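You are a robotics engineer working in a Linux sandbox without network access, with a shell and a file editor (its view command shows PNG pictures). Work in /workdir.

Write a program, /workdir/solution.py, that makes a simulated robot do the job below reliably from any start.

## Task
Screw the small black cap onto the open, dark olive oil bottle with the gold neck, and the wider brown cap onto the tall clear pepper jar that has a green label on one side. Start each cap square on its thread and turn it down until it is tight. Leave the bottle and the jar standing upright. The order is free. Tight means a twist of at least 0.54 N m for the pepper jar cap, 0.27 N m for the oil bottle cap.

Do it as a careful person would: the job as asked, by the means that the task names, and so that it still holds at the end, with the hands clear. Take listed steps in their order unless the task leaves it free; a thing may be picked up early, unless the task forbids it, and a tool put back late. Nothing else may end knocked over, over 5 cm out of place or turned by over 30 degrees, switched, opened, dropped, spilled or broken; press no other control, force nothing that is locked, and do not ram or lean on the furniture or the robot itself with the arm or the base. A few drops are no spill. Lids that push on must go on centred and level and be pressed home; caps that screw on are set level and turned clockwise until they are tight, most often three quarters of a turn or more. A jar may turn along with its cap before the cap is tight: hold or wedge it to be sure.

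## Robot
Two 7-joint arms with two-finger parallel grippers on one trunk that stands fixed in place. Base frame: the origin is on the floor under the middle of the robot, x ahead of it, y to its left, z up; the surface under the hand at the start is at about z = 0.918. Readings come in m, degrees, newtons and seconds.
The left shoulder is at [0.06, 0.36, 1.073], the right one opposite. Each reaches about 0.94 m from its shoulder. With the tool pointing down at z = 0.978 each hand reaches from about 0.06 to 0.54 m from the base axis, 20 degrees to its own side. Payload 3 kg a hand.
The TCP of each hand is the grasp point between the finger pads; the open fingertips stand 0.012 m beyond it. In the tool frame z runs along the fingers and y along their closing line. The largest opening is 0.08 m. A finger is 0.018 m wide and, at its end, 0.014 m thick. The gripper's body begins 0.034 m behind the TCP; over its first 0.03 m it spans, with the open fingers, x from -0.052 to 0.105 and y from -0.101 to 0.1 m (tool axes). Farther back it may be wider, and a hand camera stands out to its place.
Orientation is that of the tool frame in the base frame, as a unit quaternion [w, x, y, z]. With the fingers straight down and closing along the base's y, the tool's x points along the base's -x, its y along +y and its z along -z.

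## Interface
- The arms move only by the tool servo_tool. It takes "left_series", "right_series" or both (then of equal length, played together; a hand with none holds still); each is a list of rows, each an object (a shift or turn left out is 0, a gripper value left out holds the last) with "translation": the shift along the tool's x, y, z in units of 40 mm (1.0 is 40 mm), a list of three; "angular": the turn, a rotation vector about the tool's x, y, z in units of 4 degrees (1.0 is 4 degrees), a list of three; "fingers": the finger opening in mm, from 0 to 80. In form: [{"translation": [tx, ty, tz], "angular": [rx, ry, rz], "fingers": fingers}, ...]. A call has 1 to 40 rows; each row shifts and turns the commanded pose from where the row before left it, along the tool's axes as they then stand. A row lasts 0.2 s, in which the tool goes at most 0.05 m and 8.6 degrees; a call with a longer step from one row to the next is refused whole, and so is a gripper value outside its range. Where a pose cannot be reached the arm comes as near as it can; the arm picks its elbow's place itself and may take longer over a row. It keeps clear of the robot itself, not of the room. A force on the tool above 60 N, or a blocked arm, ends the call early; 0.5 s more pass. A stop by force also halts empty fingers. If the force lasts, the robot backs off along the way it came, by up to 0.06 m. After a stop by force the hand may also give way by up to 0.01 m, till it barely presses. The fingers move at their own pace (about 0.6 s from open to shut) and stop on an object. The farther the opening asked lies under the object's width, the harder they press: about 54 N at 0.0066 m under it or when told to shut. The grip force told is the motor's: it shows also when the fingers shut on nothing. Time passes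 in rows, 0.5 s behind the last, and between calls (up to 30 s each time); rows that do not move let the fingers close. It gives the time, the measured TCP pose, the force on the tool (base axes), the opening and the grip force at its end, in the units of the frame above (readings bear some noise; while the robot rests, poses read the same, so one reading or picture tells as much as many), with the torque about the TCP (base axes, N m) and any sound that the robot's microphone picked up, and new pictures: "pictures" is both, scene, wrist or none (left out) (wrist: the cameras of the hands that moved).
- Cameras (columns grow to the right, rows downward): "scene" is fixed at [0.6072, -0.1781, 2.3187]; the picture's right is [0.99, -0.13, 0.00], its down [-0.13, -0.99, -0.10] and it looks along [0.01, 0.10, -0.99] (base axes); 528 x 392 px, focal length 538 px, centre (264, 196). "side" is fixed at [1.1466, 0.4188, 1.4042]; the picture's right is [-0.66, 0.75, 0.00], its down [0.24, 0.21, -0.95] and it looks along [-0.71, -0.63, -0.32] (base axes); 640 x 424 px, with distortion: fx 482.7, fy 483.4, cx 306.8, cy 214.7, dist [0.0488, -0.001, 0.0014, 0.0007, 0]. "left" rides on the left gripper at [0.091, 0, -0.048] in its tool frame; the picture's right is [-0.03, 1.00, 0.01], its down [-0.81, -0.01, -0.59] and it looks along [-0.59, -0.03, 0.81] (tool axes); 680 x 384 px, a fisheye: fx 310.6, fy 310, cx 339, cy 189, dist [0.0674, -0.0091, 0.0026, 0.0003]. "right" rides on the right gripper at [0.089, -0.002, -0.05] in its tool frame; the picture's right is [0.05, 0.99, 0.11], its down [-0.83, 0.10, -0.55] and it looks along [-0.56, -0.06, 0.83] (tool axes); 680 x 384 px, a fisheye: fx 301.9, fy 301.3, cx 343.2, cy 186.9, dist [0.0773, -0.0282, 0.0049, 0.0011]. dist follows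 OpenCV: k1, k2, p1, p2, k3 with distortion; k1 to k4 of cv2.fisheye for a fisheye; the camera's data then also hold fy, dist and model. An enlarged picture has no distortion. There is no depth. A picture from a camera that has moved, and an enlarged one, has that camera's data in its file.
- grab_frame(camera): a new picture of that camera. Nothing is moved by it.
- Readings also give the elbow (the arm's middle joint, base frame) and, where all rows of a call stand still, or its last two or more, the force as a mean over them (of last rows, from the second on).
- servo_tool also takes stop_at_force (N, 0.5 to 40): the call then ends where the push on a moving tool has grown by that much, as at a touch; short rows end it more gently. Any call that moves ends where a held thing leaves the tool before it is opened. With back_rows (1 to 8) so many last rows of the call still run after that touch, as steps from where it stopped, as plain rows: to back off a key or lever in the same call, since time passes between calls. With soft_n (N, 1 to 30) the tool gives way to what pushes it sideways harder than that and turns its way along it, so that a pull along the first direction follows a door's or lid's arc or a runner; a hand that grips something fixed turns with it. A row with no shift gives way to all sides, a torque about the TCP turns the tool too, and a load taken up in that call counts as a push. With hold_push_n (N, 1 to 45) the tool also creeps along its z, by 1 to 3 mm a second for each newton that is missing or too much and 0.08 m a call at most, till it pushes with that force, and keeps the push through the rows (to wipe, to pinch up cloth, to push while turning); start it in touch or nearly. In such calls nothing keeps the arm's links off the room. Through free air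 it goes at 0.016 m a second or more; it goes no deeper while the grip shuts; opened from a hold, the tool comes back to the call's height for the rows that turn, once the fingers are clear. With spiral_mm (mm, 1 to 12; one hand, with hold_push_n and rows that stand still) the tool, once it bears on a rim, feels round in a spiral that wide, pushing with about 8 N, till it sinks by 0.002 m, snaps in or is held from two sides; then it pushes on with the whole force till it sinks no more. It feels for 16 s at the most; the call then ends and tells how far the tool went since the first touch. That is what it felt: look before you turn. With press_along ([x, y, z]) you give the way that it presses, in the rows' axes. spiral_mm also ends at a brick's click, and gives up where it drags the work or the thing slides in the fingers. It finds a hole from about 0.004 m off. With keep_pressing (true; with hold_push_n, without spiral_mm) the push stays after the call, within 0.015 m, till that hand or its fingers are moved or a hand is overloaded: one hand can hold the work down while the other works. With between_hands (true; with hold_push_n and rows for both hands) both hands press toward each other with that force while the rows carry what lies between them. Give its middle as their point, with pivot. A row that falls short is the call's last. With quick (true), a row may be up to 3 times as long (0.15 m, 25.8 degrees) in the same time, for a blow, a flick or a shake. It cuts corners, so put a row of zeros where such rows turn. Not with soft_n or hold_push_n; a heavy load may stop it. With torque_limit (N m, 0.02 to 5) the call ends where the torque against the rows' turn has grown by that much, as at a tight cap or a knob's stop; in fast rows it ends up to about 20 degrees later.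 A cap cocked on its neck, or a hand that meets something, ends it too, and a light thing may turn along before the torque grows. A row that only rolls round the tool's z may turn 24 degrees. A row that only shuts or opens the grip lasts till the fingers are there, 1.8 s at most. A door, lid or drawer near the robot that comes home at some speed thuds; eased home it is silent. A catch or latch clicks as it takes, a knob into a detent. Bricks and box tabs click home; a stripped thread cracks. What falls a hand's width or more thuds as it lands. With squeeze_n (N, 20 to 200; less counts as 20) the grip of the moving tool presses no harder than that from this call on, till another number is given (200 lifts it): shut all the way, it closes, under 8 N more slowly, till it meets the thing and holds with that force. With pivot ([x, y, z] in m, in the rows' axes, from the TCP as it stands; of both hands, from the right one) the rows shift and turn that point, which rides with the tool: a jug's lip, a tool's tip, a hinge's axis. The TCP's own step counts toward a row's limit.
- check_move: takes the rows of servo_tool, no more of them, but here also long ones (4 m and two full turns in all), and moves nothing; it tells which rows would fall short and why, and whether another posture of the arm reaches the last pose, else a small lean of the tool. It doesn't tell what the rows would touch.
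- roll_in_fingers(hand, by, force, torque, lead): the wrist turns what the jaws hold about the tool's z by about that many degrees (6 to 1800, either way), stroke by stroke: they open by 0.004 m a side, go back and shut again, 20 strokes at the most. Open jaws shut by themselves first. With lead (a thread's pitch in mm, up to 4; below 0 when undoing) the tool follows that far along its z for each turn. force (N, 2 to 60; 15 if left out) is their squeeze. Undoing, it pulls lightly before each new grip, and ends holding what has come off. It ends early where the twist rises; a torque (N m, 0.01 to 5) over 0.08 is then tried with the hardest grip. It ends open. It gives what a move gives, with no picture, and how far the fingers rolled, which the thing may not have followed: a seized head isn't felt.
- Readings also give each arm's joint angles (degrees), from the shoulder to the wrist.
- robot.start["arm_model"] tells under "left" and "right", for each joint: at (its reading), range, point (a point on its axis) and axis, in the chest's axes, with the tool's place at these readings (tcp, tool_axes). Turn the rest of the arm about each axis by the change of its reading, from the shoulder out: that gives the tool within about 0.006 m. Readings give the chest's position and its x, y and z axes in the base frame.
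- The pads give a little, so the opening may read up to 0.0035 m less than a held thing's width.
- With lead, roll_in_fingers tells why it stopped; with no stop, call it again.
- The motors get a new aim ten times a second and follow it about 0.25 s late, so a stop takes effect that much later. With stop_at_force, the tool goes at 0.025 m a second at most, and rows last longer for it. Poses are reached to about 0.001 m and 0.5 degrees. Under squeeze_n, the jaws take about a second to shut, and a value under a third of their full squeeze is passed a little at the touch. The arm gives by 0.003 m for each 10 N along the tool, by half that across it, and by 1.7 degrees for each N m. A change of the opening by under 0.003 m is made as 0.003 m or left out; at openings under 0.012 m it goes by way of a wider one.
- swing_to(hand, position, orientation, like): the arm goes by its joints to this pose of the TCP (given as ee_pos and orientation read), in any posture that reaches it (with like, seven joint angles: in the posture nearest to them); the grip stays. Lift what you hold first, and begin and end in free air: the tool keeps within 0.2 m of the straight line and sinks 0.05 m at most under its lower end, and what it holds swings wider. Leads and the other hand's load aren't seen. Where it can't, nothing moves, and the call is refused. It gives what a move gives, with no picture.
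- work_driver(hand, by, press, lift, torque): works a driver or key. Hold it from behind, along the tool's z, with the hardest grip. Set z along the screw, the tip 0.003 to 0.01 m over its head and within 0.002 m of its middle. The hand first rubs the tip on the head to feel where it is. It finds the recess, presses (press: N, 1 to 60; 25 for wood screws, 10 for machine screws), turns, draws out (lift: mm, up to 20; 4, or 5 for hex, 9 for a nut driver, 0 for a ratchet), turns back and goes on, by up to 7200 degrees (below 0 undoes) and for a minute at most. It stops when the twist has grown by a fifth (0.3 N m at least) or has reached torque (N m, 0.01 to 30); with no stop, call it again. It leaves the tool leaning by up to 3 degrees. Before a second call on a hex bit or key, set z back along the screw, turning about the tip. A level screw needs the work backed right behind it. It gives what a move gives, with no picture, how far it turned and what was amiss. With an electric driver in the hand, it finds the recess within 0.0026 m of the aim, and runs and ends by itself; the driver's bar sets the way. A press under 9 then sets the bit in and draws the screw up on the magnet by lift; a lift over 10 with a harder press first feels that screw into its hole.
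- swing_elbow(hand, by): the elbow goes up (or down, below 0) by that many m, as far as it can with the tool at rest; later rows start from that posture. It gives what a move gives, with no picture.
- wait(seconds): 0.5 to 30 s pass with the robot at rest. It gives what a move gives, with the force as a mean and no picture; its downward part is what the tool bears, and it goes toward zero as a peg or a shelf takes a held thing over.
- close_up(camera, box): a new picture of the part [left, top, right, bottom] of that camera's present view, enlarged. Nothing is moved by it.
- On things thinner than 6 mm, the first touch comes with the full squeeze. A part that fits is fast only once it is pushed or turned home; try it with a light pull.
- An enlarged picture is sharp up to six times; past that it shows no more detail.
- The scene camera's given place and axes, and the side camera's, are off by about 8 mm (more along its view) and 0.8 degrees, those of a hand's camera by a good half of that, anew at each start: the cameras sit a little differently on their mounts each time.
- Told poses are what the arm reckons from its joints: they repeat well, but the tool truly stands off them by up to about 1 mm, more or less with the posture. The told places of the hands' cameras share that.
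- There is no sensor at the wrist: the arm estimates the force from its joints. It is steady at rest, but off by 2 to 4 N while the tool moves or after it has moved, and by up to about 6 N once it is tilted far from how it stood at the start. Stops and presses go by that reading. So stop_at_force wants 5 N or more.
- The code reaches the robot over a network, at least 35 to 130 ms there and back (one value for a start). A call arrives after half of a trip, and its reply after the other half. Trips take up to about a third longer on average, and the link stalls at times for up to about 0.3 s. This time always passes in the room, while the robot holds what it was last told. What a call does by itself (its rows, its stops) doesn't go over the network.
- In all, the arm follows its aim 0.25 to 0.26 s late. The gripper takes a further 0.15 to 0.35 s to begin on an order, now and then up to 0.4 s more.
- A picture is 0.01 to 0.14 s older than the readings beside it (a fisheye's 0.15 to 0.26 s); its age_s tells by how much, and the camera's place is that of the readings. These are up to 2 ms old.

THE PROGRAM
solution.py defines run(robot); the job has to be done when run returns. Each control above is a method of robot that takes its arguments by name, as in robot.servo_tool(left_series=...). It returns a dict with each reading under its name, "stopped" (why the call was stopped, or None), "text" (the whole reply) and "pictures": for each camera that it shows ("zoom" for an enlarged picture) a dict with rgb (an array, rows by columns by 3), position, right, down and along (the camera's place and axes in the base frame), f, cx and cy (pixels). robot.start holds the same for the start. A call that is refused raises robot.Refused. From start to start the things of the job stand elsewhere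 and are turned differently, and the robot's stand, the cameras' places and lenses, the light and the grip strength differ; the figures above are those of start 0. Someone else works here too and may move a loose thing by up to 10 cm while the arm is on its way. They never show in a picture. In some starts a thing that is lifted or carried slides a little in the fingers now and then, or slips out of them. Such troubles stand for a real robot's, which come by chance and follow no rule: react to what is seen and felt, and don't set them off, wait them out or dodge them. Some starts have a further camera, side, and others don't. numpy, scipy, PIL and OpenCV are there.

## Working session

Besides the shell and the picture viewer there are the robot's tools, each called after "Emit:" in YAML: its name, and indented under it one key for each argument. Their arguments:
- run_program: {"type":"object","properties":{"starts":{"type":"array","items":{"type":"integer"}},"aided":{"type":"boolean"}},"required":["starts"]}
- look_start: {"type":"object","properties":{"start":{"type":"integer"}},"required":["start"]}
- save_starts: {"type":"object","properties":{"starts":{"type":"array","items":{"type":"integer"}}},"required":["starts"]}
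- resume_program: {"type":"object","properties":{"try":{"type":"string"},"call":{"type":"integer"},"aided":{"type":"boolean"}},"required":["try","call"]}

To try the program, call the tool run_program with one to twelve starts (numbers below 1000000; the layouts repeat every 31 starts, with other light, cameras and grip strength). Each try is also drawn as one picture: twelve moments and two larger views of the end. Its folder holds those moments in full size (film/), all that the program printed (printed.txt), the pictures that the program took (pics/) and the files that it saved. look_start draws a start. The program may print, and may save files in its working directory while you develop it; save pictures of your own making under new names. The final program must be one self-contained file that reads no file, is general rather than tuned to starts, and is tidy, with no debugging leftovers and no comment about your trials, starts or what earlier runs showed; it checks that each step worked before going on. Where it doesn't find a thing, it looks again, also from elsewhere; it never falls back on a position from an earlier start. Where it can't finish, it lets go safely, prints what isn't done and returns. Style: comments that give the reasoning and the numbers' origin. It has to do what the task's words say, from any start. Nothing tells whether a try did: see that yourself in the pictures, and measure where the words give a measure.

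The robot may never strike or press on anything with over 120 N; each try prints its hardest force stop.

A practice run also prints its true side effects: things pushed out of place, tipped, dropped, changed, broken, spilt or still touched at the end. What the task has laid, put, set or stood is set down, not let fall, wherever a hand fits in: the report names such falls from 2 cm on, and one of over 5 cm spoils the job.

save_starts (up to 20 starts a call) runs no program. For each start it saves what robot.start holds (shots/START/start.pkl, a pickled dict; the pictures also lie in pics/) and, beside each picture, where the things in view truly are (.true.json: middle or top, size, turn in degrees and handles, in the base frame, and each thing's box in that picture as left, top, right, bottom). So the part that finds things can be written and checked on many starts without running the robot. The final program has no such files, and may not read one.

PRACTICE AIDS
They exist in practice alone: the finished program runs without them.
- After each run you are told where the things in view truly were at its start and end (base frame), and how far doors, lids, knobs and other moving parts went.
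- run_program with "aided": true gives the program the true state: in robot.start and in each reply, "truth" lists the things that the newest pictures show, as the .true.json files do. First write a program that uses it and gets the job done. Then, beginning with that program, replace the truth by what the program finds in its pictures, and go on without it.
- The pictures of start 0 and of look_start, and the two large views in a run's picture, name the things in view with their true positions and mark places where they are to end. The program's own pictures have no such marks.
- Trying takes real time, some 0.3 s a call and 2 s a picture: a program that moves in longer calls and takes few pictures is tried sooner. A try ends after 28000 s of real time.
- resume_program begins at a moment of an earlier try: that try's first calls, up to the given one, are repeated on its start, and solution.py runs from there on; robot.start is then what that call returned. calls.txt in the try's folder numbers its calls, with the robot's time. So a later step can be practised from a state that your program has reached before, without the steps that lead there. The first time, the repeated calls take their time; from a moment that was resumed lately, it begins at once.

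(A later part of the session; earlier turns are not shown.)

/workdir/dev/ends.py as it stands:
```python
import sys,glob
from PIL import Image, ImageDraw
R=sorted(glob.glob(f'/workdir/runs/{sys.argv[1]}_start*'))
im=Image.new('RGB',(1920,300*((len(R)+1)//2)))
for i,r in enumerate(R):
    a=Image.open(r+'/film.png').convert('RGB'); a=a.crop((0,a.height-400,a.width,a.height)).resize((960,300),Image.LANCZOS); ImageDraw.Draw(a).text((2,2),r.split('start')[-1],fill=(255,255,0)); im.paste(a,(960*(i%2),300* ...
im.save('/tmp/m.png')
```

View /tmp/m080.png

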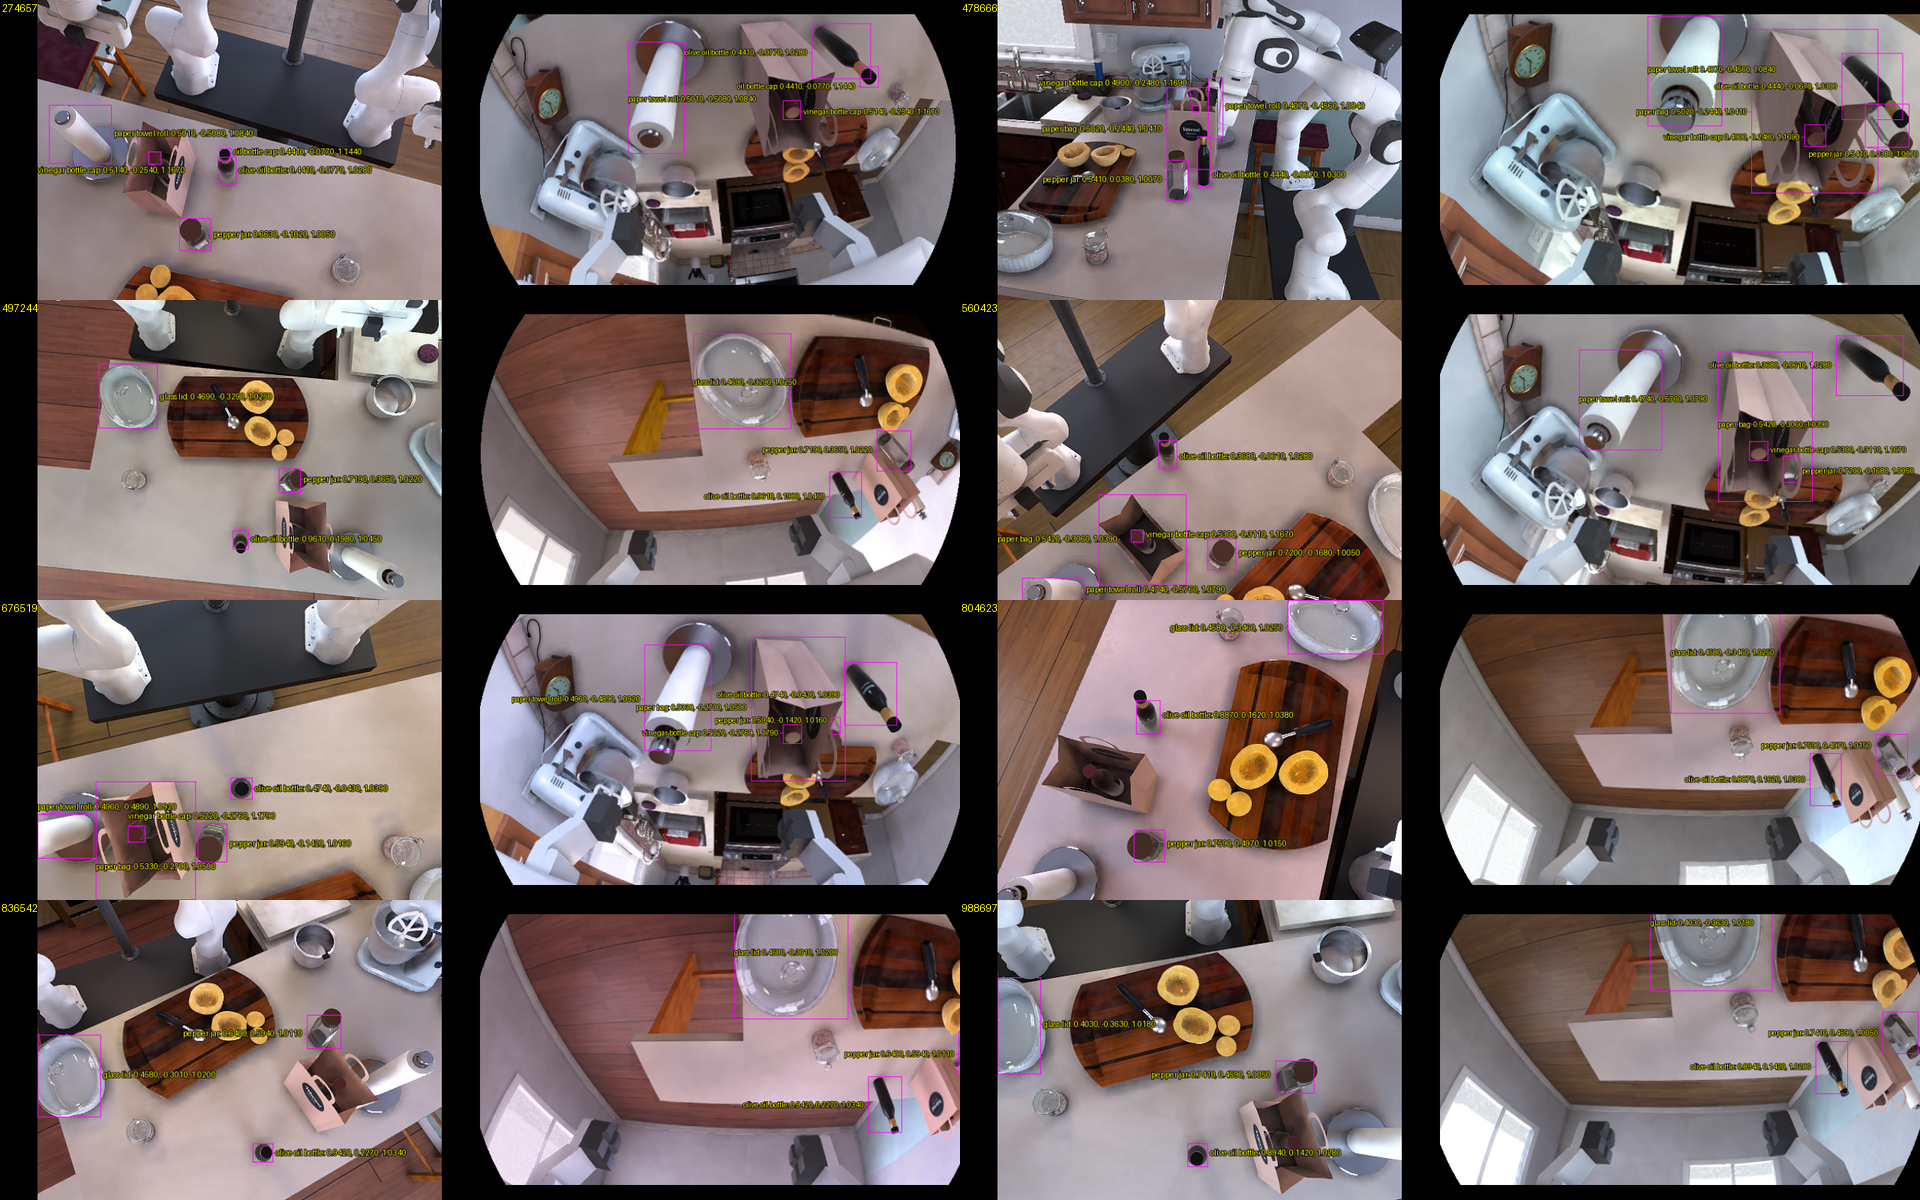

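Emit:
run_program:
  starts: [262754,176462,162045,270368,957388,431622,510869,775802]

```text
start 262754: the program ran to its end; ended at 453 s after 266 calls; force stops 0; side effects: none; picture: runs/081_start262754/film.png
truly, at the start (base frame, m): olive oil bottle middle [0.46, 0.027, 1.04], turned -93.0 degrees; pepper jar middle [0.468, -0.174, 1.017], turned -135.0 degrees; vinegar bottle cap middle [0.483, -0.319, 1.179], turned -165.0 degrees; paper bag middle [0.495, -0.314, 1.051]; vinegar bottle middle [0.483, -0.319, 1.053], turned -165.0 degrees; salt jar clasp middle [0.649, 0.353, 1.004], turned to 0.0 degrees (shut 0.0, open 100.0); salt jar lid middle [0.68, 0.323, 0.999], turned to -0.0 degrees (shut 0.0, open 125.0); paper towel roll middle [0.439, -0.6, 1.08], turned -125.0 degrees; oil bottle cap middle [0.605, 0.083, 0.928], turned -139.0 degrees; salt jar middle [0.68, 0.323, 0.955], turned -134.0 degrees; squash end middle [0.786, -0.265, 0.969], turned -175.0 degrees; pepper jar cap middle [0.642, -0.119, 0.931], turned -85.0 degrees
truly, at the end (base frame, m): olive oil bottle middle [0.465, 0.031, 1.04], turned -91.0 degrees; pepper jar middle [0.465, -0.158, 1.017], turned -136.0 degrees; vinegar bottle cap middle [0.483, -0.319, 1.179], turned -165.0 degrees; paper towel roll middle [0.439, -0.6, 1.08], turned -125.0 degrees; paper bag middle [0.495, -0.314, 1.051]; pepper jar cap middle [0.465, -0.158, 1.107], turned 19.0 degrees; vinegar bottle middle [0.483, -0.319, 1.053], turned -165.0 degrees
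truly, parts that move: salt jar clasp turns from 0 (shut) to 100 (open) degrees: 0 at the start, 0 to 0 on the way, 0 at the end; salt jar lid turns from 0 (shut) to 125 (open) degrees: -0 at the start, -0 to -0 on the way, -0 at the end
The black cap is tight on the oil bottle: 0.81 N m after 270 degrees.
The brown cap is tight on the pepper jar: 1.21 N m after 271 degrees.

start 176462: the program ran to its end; ended at 557 s after 298 calls; force stops 0; side effects: none; picture: runs/081_start176462/film.png
truly, at the start (base frame, m): olive oil bottle middle [0.916, 0.109, 1.031], turned -40.0 degrees; pepper jar middle [0.827, 0.23, 1.008], turned -146.0 degrees; salt jar clasp middle [0.663, 0.525, 0.996], turned to 0.0 degrees (shut 0.0, open 100.0)
truly, at the end (base frame, m): olive oil bottle middle [0.907, 0.12, 1.031], turned -41.0 degrees; pepper jar middle [0.827, 0.23, 1.008], turned -145.0 degrees
truly, parts that move: salt jar clasp turns from 0 (shut) to 100 (open) degrees: 0 at the start, 0 to 0 on the way, 0 at the end; salt jar lid turns from 0 (shut) to 125 (open) degrees: -0 at the start, -0 to -0 on the way, -0 at the end
The brown cap is tight on the pepper jar: 1.07 N m after 273 degrees.
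The black cap is tight on the oil bottle: 0.67 N m after 276 degrees.

start 162045: the program ran to its end; ended at 941 s after 491 calls; force stops 0; side effects: none; picture: runs/081_start162045/film.png
truly, at the start (base frame, m): olive oil bottle middle [0.692, 0.547, 1.031], turned -20.0 degrees; pepper jar middle [0.808, 0.311, 1.008], turned 36.0 degrees; squash half middle [0.36, 0.312, 0.986], turned 54.0 degrees; squash half middle [0.495, 0.344, 0.983], turned 60.0 degrees; squash end middle [0.499, 0.45, 0.96], turned 50.0 degrees; ice cream scoop middle [0.399, 0.188, 0.965], turned 37.0 degrees; squash end middle [0.562, 0.431, 0.959], turned 12.0 degrees; glass lid middle [0.445, -0.212, 1.013], turned -166.0 degrees
truly, at the end (base frame, m): olive oil bottle middle [0.682, 0.557, 1.031], turned -16.0 degrees; pepper jar middle [0.809, 0.313, 1.008], turned 37.0 degrees; oil bottle cap middle [0.682, 0.557, 1.146], turned 60.0 degrees
truly, parts that move: salt jar lid turns from 0 (shut) to 125 (open) degrees: -0 at the start, -0 to -0 on the way, -0 at the end; salt jar clasp turns from 0 (shut) to 100 (open) degrees: 0 at the start, 0 to 0 on the way, 0 at the end
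Looking again, since the left arm was stopped: stopped in row 5 (left hand): the held thing left the tool; the commanded pose is now the measured one.
Looking again, since the left arm was stopped: stopped in row 8 (left hand): the held thing left the tool; the commanded pose is now the measured one.
Looking again, since the black cap did not go over the neck.
The black cap is tight on the oil bottle: 0.63 N m after 274 degrees.
The brown cap is tight on the pepper jar: 0.97 N m after 273 degrees.

start 270368: the program ran to its end; ended at 760 s after 394 calls; force stops 0; side effects: none; picture: runs/081_start270368/film.png
truly, at the start (base frame, m): olive oil bottle middle [0.726, -0.16, 1.032], turned -154.0 degrees; pepper jar middle [0.857, 0.029, 1.009], turned -46.0 degrees; salt jar clasp middle [0.6, 0.479, 0.996], turned to 0.0 degrees (shut 0.0, open 100.0)
truly, at the end (base frame, m): olive oil bottle middle [0.727, -0.159, 1.032], turned -155.0 degrees; pepper jar middle [0.845, 0.035, 1.009], turned -46.0 degrees
truly, parts that move: salt jar clasp turns from 0 (shut) to 100 (open) degrees: 0 at the start, 0 to 0 on the way, 0 at the end; salt jar lid turns from 0 (shut) to 125 (open) degrees: -0 at the start, -0 to -0 on the way, -0 at the end
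The black cap is tight on the oil bottle: 0.64 N m after 275 degrees.
Looking again, since the left arm was stopped: stopped in row 7 (left hand): the held thing left the tool; the commanded pose is now the measured one.
Looking again, since the left arm was stopped: stopped in row 5 (left hand): the held thing left the tool; the commanded pose is now the measured one.
The brown cap is tight on the pepper jar: 1.10 N m after 270 degrees.
Looking again, since no clear way for the right arm.

start 957388: the program ran to its end; ended at 381 s after 244 calls; force stops 0; side effects: none; picture: runs/081_start957388/film.png
truly, at the start (base frame, m): olive oil bottle middle [0.47, 0.003, 1.043], turned 20.0 degrees; pepper jar middle [0.581, -0.041, 1.02], turned -132.0 degrees; vinegar bottle cap middle [0.548, -0.354, 1.182], turned -160.0 degrees; salt jar clasp middle [0.653, 0.295, 1.008], turned to 0.0 degrees (shut 0.0, open 100.0); salt jar lid middle [0.693, 0.281, 1.002], turned to -0.0 degrees (shut 0.0, open 125.0); salt jar middle [0.693, 0.281, 0.958], turned -109.0 degrees; paper bag middle [0.56, -0.348, 1.054]; vinegar bottle middle [0.548, -0.353, 1.056], turned -160.0 degrees
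truly, at the end (base frame, m): olive oil bottle middle [0.47, 0.006, 1.043], turned 17.0 degrees; pepper jar middle [0.581, -0.037, 1.02], turned -132.0 degrees; vinegar bottle cap middle [0.548, -0.354, 1.182], turned -160.0 degrees; paper towel roll middle [0.491, -0.644, 1.099], turned -79.0 degrees; paper bag middle [0.56, -0.348, 1.054]; vinegar bottle middle [0.548, -0.353, 1.056], turned -160.0 degrees
truly, parts that move: salt jar clasp turns from 0 (shut) to 100 (open) degrees: 0 at the start, 0 to 0 on the way, 0 at the end; salt jar lid turns from 0 (shut) to 125 (open) degrees: -0 at the start, -0 to -0 on the way, -0 at the end
The black cap is tight on the oil bottle: 0.64 N m after 279 degrees.
The brown cap is tight on the pepper jar: 0.94 N m after 272 degrees.

start 431622: the program ran to its end; ended at 405 s after 268 calls; force stops 0; side effects: none; picture: runs/081_start431622/film.png
truly, at the start (base frame, m): olive oil bottle middle [0.494, -0.048, 1.036], turned 112.0 degrees; pepper jar middle [0.575, -0.154, 1.013], turned 46.0 degrees; vinegar bottle cap middle [0.513, -0.313, 1.176], turned -164.0 degrees; paper bag middle [0.525, -0.308, 1.048]; vinegar bottle middle [0.513, -0.312, 1.049], turned -164.0 degrees; oil bottle cap middle [0.618, 0.016, 0.924], turned -132.0 degrees; paper towel roll middle [0.472, -0.54, 1.089], turned 180.0 degrees; salt jar clasp middle [0.687, 0.392, 1.001], turned to 0.0 degrees (shut 0.0, open 100.0); pepper jar cap middle [0.698, -0.023, 0.927], turned -153.0 degrees; salt jar lid middle [0.725, 0.371, 0.995], turned to -0.0 degrees (shut 0.0, open 125.0)
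truly, at the end (base frame, m): olive oil bottle middle [0.495, -0.047, 1.036], turned 111.0 degrees; pepper jar middle [0.572, -0.154, 1.013], turned 45.0 degrees; vinegar bottle cap middle [0.513, -0.313, 1.176], turned -164.0 degrees; paper towel roll middle [0.472, -0.54, 1.089], turned 180.0 degrees; paper bag middle [0.525, -0.308, 1.048]; vinegar bottle middle [0.513, -0.312, 1.049], turned -164.0 degrees
truly, parts that move: salt jar clasp turns from 0 (shut) to 100 (open) degrees: 0 at the start, 0 to 0 on the way, 0 at the end; salt jar lid turns from 0 (shut) to 125 (open) degrees: -0 at the start, -0 to -0 on the way, -0 at the end
The black cap is tight on the oil bottle: 0.57 N m after 271 degrees.
The brown cap is tight on the pepper jar: 0.97 N m after 273 degrees.

start 510869: the program ran to its end; ended at 448 s after 248 calls; force stops 0; side effects: none; picture: runs/081_start510869/film.png
truly, at the start (base frame, m): olive oil bottle middle [0.502, 0.016, 1.044], turned 140.0 degrees; pepper jar middle [0.545, -0.121, 1.021], turned 33.0 degrees; vinegar bottle cap middle [0.491, -0.256, 1.183], turned -165.0 degrees; paper bag middle [0.503, -0.251, 1.055]; vinegar bottle middle [0.491, -0.256, 1.057], turned -165.0 degrees; paper towel roll middle [0.373, -0.474, 1.091], turned -81.0 degrees
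truly, at the end (base frame, m): olive oil bottle middle [0.504, 0.018, 1.044], turned 138.0 degrees; pepper jar middle [0.553, -0.109, 1.021], turned 34.0 degrees; vinegar bottle cap middle [0.491, -0.256, 1.183], turned -165.0 degrees; paper towel roll middle [0.373, -0.474, 1.091], turned -81.0 degrees; paper bag middle [0.503, -0.251, 1.055]
truly, parts that move: salt jar clasp turns from 0 (shut) to 100 (open) degrees: 0 at the start, 0 to 0 on the way, 0 at the end; salt jar lid turns from 0 (shut) to 125 (open) degrees: -0 at the start, -0 to -0 on the way, -0 at the end; food cupboard right door turns from 0 (shut) to 105 (open) degrees: 0 at the start, 0 to 0 on the way, 0 at the end
The black cap is tight on the oil bottle: 0.51 N m after 274 degrees.
The brown cap is tight on the pepper jar: 0.92 N m after 273 degrees.

start 775802: the program ran to its end; ended at 467 s after 271 calls; force stops 0; side effects: none; picture: runs/081_start775802/film.png
truly, at the start (base frame, m): olive oil bottle middle [0.518, 0.172, 1.04], turned -164.0 degrees; pepper jar middle [0.464, -0.087, 1.017], turned -103.0 degrees; vinegar bottle cap middle [0.51, -0.233, 1.179], turned -162.0 degrees; paper bag middle [0.521, -0.227, 1.051]; vinegar bottle middle [0.51, -0.232, 1.052], turned -162.0 degrees; pepper jar cap middle [0.617, 0.029, 0.93], turned -52.0 degrees; paper towel roll middle [0.397, -0.472, 1.08], turned -131.0 degrees; salt jar clasp middle [0.647, 0.386, 1.004], turned to 0.0 degrees (shut 0.0, open 100.0)
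truly, at the end (base frame, m): olive oil bottle middle [0.518, 0.169, 1.04], turned -165.0 degrees; pepper jar middle [0.464, -0.072, 1.017], turned -98.0 degrees; vinegar bottle cap middle [0.51, -0.233, 1.179], turned -162.0 degrees; paper towel roll middle [0.397, -0.472, 1.08], turned -131.0 degrees; oil bottle cap middle [0.518, 0.169, 1.155], turned -92.0 degrees
truly, parts that move: salt jar clasp turns from 0 (shut) to 100 (open) degrees: 0 at the start, 0 to 0 on the way, 0 at the end; salt jar lid turns from 0 (shut) to 125 (open) degrees: -0 at the start, -0 to -0 on the way, -0 at the end; food cupboard right door turns from 0 (shut) to 105 (open) degrees: 0 at the start, 0 to 0 on the way, 0 at the end; mixer speed dial turns from 0 (shut) to 120 (open) degrees: 0 at the start, 0 to 0 on the way, 0 at the end
The black cap is tight on the oil bottle: 0.55 N m after 274 degrees.
The brown cap is tight on the pepper jar: 0.91 N m after 272 degrees.
```

```bash
cd /workdir && python dev/ends.py 081 && cp /tmp/m.png /tmp/m081.png; tail -50 runs/081_start270368/calls.txt | cut -c1-150
```

```text
345 627.8 s grab_frame
346 637.0 s swing_to
347 639.6 s swing_to
348 641.6 s swing_to
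349 643.6 s swing_to
350 644.8 s swing_to
351 646.1 s swing_to
352 647.3 s swing_to
353 649.6 s swing_to
354 651.0 s swing_to
355 652.2 s swing_to
356 653.4 s servo_tool
357 654.9 s servo_tool
358 655.9 s servo_tool
359 656.7 s servo_tool
360 660.1 s servo_tool
361 663.3 s servo_tool
362 666.5 s servo_tool
363 669.8 s servo_tool
364 673.0 s servo_tool
365 676.3 s servo_tool
366 680.3 s servo_tool
367 683.5 s servo_tool
368 686.8 s servo_tool
369 690.2 s servo_tool
370 693.5 s servo_tool
371 697.5 s servo_tool
372 728.6 s swing_to
373 729.8 s swing_to
374 730.6 s servo_tool
375 732.0 s swing_to
376 733.4 s swing_to
377 735.0 s swing_to
378 736.0 s wait
379 736.2 s grab_frame
380 737.4 s servo_tool
381 738.5 s wait
382 738.6 s grab_frame
383 741.4 s servo_tool
384 743.1 s servo_tool
385 744.8 s servo_tool
386 745.9 s servo_tool
387 749.7 s servo_tool
388 751.3 s servo_tool
389 753.5 s servo_tool
390 754.6 s wait
391 754.7 s grab_frame
392 757.0 s swing_to
393 758.5 s swing_to
394 760.0 s swing_to
```

View /tmp/m081.png

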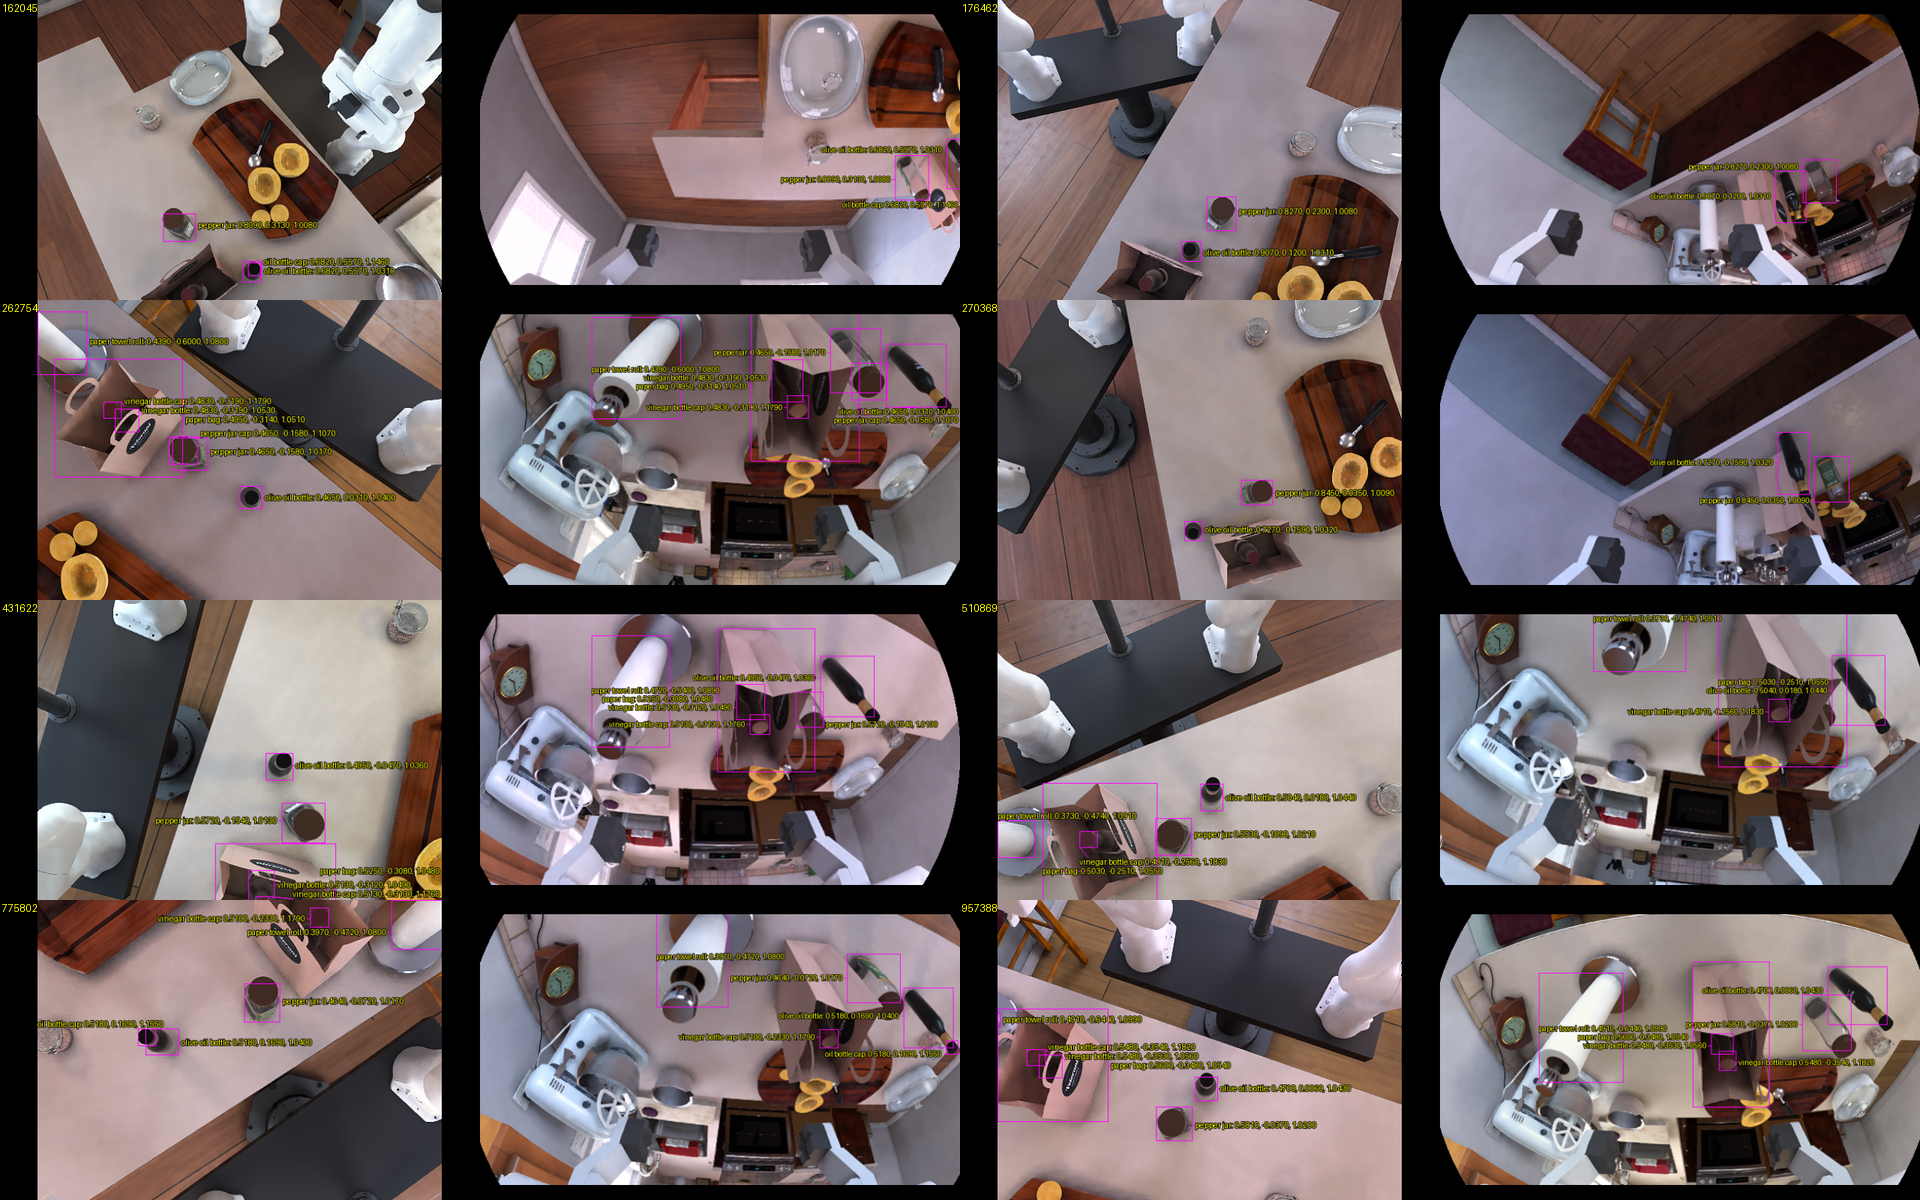

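Emit:
run_program:
  starts: [786579,420694,44293,176843,824736,702927,784609,452303]

```text
start 786579: the program ran to its end; ended at 377 s after 240 calls; force stops 0; side effects: none; picture: runs/082_start786579/film.png
truly, at the start (base frame, m): olive oil bottle middle [0.412, -0.103, 1.028], turned -120.0 degrees; pepper jar middle [0.541, -0.017, 1.005], turned 36.0 degrees; vinegar bottle cap middle [0.531, -0.212, 1.168], turned -154.0 degrees; paper bag middle [0.541, -0.205, 1.039]; vinegar bottle middle [0.53, -0.212, 1.041], turned -154.0 degrees; paper towel roll middle [0.472, -0.451, 1.08], turned -109.0 degrees; salt jar clasp middle [0.579, 0.383, 0.993], turned to 0.0 degrees (shut 0.0, open 100.0)
truly, at the end (base frame, m): olive oil bottle middle [0.413, -0.103, 1.028], turned -120.0 degrees; pepper jar middle [0.545, -0.018, 1.005], turned 36.0 degrees; vinegar bottle cap middle [0.531, -0.212, 1.167], turned -154.0 degrees; paper towel roll middle [0.472, -0.451, 1.08], turned -109.0 degrees; oil bottle cap middle [0.413, -0.103, 1.144], turned 1.0 degrees
truly, parts that move: salt jar clasp turns from 0 (shut) to 100 (open) degrees: 0 at the start, 0 to 0 on the way, 0 at the end; salt jar lid turns from 0 (shut) to 125 (open) degrees: -0 at the start, -0 to -0 on the way, -0 at the end; food cupboard right door turns from 0 (shut) to 105 (open) degrees: 0 at the start, 0 to 0 on the way, 0 at the end
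The black cap is tight on the oil bottle: 0.55 N m after 271 degrees.
The brown cap is tight on the pepper jar: 0.91 N m after 270 degrees.

start 420694: the program ran to its end; ended at 450 s after 288 calls; force stops 0; side effects: none; picture: runs/082_start420694/film.png
truly, at the start (base frame, m): olive oil bottle middle [0.362, -0.086, 1.045], turned 110.0 degrees; pepper jar middle [0.686, -0.074, 1.022], turned 175.0 degrees; vinegar bottle cap middle [0.538, -0.207, 1.184], turned -162.0 degrees; paper bag middle [0.549, -0.201, 1.056]; vinegar bottle middle [0.538, -0.206, 1.058], turned -162.0 degrees; paper towel roll middle [0.499, -0.515, 1.1], turned -105.0 degrees; oil bottle cap middle [0.708, 0.141, 0.933], turned -79.0 degrees; salt jar clasp middle [0.706, 0.458, 1.009], turned to 0.0 degrees (shut 0.0, open 100.0); pepper jar cap middle [0.746, 0.031, 0.935], turned -50.0 degrees
truly, at the end (base frame, m): olive oil bottle middle [0.358, -0.094, 1.045], turned 109.0 degrees; pepper jar middle [0.699, -0.076, 1.022], turned 174.0 degrees; vinegar bottle cap middle [0.538, -0.207, 1.184], turned -162.0 degrees; paper towel roll middle [0.499, -0.515, 1.1], turned -105.0 degrees; oil bottle cap middle [0.358, -0.094, 1.16], turned -36.0 degrees
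truly, parts that move: salt jar clasp turns from 0 (shut) to 100 (open) degrees: 0 at the start, 0 to 0 on the way, 0 at the end; salt jar lid turns from 0 (shut) to 125 (open) degrees: -0 at the start, -0 to -0 on the way, -0 at the end; food cupboard right door turns from 0 (shut) to 105 (open) degrees: 0 at the start, 0 to 0 on the way, 0 at the end; mixer speed dial turns from 0 (shut) to 120 (open) degrees: 0 at the start, 0 to 0 on the way, 0 at the end
The black cap is tight on the oil bottle: 0.58 N m after 274 degrees.
The brown cap is tight on the pepper jar: 0.99 N m after 273 degrees.

start 44293: the program ran to its end; ended at 514 s after 266 calls; force stops 0; side effects: none; picture: runs/082_start44293/film.png
truly, at the start (base frame, m): olive oil bottle middle [0.678, 0.312, 1.026], turned -87.0 degrees; pepper jar middle [0.667, 0.409, 1.003], turned 4.0 degrees; squash half middle [0.364, 0.203, 0.985], turned 55.0 degrees; squash end middle [0.499, 0.344, 0.956], turned 51.0 degrees; squash half middle [0.498, 0.238, 0.977], turned 61.0 degrees; ice cream scoop middle [0.405, 0.08, 0.96], turned 38.0 degrees; squash end middle [0.563, 0.327, 0.955], turned 13.0 degrees; carving board middle [0.435, 0.14, 0.925], turned 98.0 degrees; glass lid middle [0.419, -0.343, 1.018], turned -170.0 degrees
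truly, at the end (base frame, m): olive oil bottle middle [0.679, 0.312, 1.026], turned -88.0 degrees; pepper jar middle [0.65, 0.416, 1.003], turned 4.0 degrees; glass lid middle [0.419, -0.343, 1.018], turned -170.0 degrees; oil bottle cap middle [0.679, 0.312, 1.142], turned -56.0 degrees; pepper jar cap middle [0.65, 0.416, 1.093], turned -153.0 degrees
truly, parts that move: salt jar lid turns from 0 (shut) to 125 (open) degrees: -0 at the start, -0 to -0 on the way, -0 at the end; salt jar clasp turns from 0 (shut) to 100 (open) degrees: 0 at the start, 0 to 0 on the way, 0 at the end
The black cap is tight on the oil bottle: 0.55 N m after 268 degrees.
The brown cap is tight on the pepper jar: 0.85 N m after 273 degrees.

start 176843: the program ran to its end; ended at 479 s after 277 calls; force stops 0; side effects: none; picture: runs/082_start176843/film.png
truly, at the start (base frame, m): olive oil bottle middle [0.583, 0.074, 1.031], turned 157.0 degrees; pepper jar middle [0.571, -0.105, 1.008], turned -128.0 degrees; vinegar bottle cap middle [0.557, -0.255, 1.17], turned -156.0 degrees; paper bag middle [0.568, -0.249, 1.042]; vinegar bottle middle [0.557, -0.255, 1.044], turned -156.0 degrees; paper towel roll middle [0.473, -0.495, 1.081], turned -61.0 degrees; paper towel stand middle [0.472, -0.495, 1.085], turned -31.0 degrees; squash end middle [0.848, -0.153, 0.96], turned -166.0 degrees
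truly, at the end (base frame, m): olive oil bottle middle [0.584, 0.075, 1.031], turned 155.0 degrees; pepper jar middle [0.559, -0.093, 1.008], turned -129.0 degrees; vinegar bottle cap middle [0.557, -0.255, 1.17], turned -156.0 degrees; paper towel roll middle [0.473, -0.495, 1.081], turned -61.0 degrees
truly, parts that move: salt jar clasp turns from 0 (shut) to 100 (open) degrees: 0 at the start, 0 to 0 on the way, 0 at the end; salt jar lid turns from 0 (shut) to 125 (open) degrees: -0 at the start, -0 to -0 on the way, -0 at the end
The black cap is tight on the oil bottle: 0.70 N m after 273 degrees.
The brown cap is tight on the pepper jar: 0.89 N m after 265 degrees.

start 824736: the program ran to its end; ended at 518 s after 297 calls; force stops 0; side effects: none; picture: runs/082_start824736/film.png
truly, at the start (base frame, m): olive oil bottle middle [0.835, 0.193, 1.036], turned 105.0 degrees; pepper jar middle [0.734, 0.198, 1.013], turned 143.0 degrees; squash half middle [0.396, 0.167, 0.993], turned 51.0 degrees; squash half middle [0.533, 0.191, 0.987], turned 57.0 degrees; ice cream scoop middle [0.428, 0.041, 0.97], turned 34.0 degrees; squash end middle [0.542, 0.297, 0.965], turned 47.0 degrees; squash end middle [0.605, 0.275, 0.964], turned 9.0 degrees
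truly, at the end (base frame, m): olive oil bottle middle [0.836, 0.204, 1.036], turned 96.0 degrees; pepper jar middle [0.731, 0.196, 1.013], turned 142.0 degrees; glass lid middle [0.462, -0.373, 1.018], turned -145.0 degrees
truly, parts that move: salt jar lid turns from 0 (shut) to 125 (open) degrees: -0 at the start, -0 to -0 on the way, -0 at the end; salt jar clasp turns from 0 (shut) to 100 (open) degrees: 0 at the start, 0 to 0 on the way, 0 at the end
The brown cap is tight on the pepper jar: 0.89 N m after 273 degrees.
The black cap is tight on the oil bottle: 0.63 N m after 276 degrees.
Looking again, since the oil bottle is not where it should be.

start 702927: the program ran to its end; ended at 345 s after 201 calls; force stops 0; side effects: none; picture: runs/082_start702927/film.png
truly, at the start (base frame, m): olive oil bottle middle [0.452, -0.061, 1.029], turned 130.0 degrees; pepper jar middle [0.603, -0.095, 1.006], turned -32.0 degrees; vinegar bottle cap middle [0.588, -0.303, 1.168], turned -156.0 degrees; paper bag middle [0.599, -0.296, 1.04]; vinegar bottle middle [0.588, -0.302, 1.042], turned -156.0 degrees; salt jar clasp middle [0.728, 0.291, 0.993], turned to 0.0 degrees (shut 0.0, open 100.0); oil bottle cap middle [0.659, 0.097, 0.917], turned -49.0 degrees
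truly, at the end (base frame, m): olive oil bottle middle [0.452, -0.062, 1.029], turned 129.0 degrees; pepper jar middle [0.604, -0.095, 1.006], turned -34.0 degrees; vinegar bottle cap middle [0.588, -0.303, 1.168], turned -156.0 degrees; paper towel roll middle [0.491, -0.62, 1.085], turned -160.0 degrees
truly, parts that move: salt jar clasp turns from 0 (shut) to 100 (open) degrees: 0 at the start, 0 to 0 on the way, 0 at the end; salt jar lid turns from 0 (shut) to 125 (open) degrees: -0 at the start, -0 to -0 on the way, -0 at the end
The black cap is tight on the oil bottle: 0.62 N m after 275 degrees.
The brown cap is tight on the pepper jar: 1.12 N m after 273 degrees.

start 784609: the program ran to its end; ended at 388 s after 250 calls; force stops 0; side effects: none; picture: runs/082_start784609/film.png
truly, at the start (base frame, m): olive oil bottle middle [0.387, -0.072, 1.041], turned -136.0 degrees; pepper jar middle [0.671, -0.153, 1.018], turned -5.0 degrees; vinegar bottle cap middle [0.526, -0.325, 1.18], turned -163.0 degrees; paper bag middle [0.538, -0.319, 1.052]; vinegar bottle middle [0.526, -0.324, 1.054], turned -163.0 degrees
truly, at the end (base frame, m): olive oil bottle middle [0.387, -0.073, 1.041], turned -136.0 degrees; pepper jar middle [0.671, -0.151, 1.018], turned -6.0 degrees; vinegar bottle cap middle [0.526, -0.325, 1.18], turned -163.0 degrees; paper towel roll middle [0.502, -0.591, 1.089], turned -143.0 degrees; paper bag middle [0.538, -0.319, 1.052]; oil bottle cap middle [0.387, -0.073, 1.156], turned -105.0 degrees; vinegar bottle middle [0.526, -0.324, 1.054], turned -163.0 degrees
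truly, parts that move: salt jar clasp turns from 0 (shut) to 100 (open) degrees: 0 at the start, 0 to 0 on the way, 0 at the end; salt jar lid turns from 0 (shut) to 125 (open) degrees: -0 at the start, -0 to -0 on the way, -0 at the end
The black cap is tight on the oil bottle: 0.66 N m after 279 degrees.
The brown cap is tight on the pepper jar: 0.91 N m after 273 degrees.

start 452303: the program ran to its end; ended at 339 s after 211 calls; force stops 0; side effects: none; picture: runs/082_start452303/film.png
truly, at the start (base frame, m): olive oil bottle middle [0.493, -0.041, 1.027], turned -114.0 degrees; pepper jar middle [0.62, -0.121, 1.004], turned 61.0 degrees; vinegar bottle cap middle [0.594, -0.313, 1.166], turned -160.0 degrees; paper bag middle [0.606, -0.307, 1.038]; vinegar bottle middle [0.594, -0.312, 1.039], turned -160.0 degrees; paper towel roll middle [0.562, -0.518, 1.077], turned -163.0 degrees; paper towel stand middle [0.563, -0.517, 1.073], turned -133.0 degrees
truly, at the end (base frame, m): olive oil bottle middle [0.494, -0.039, 1.027], turned -114.0 degrees; pepper jar middle [0.621, -0.12, 1.004], turned 59.0 degrees; vinegar bottle cap middle [0.594, -0.313, 1.166], turned -160.0 degrees; paper towel roll middle [0.562, -0.518, 1.077], turned -163.0 degrees
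truly, parts that move: salt jar clasp turns from 0 (shut) to 100 (open) degrees: 0 at the start, 0 to 0 on the way, 0 at the end; salt jar lid turns from 0 (shut) to 125 (open) degrees: -0 at the start, -0 to -0 on the way, -0 at the end
The brown cap is tight on the pepper jar: 0.81 N m after 274 degrees.
The black cap is tight on the oil bottle: 0.66 N m after 273 degrees.
```

```bash
cd /workdir && python dev/ends.py 082 && cp /tmp/m.png /tmp/m082.png
```

```text
(no output)
```

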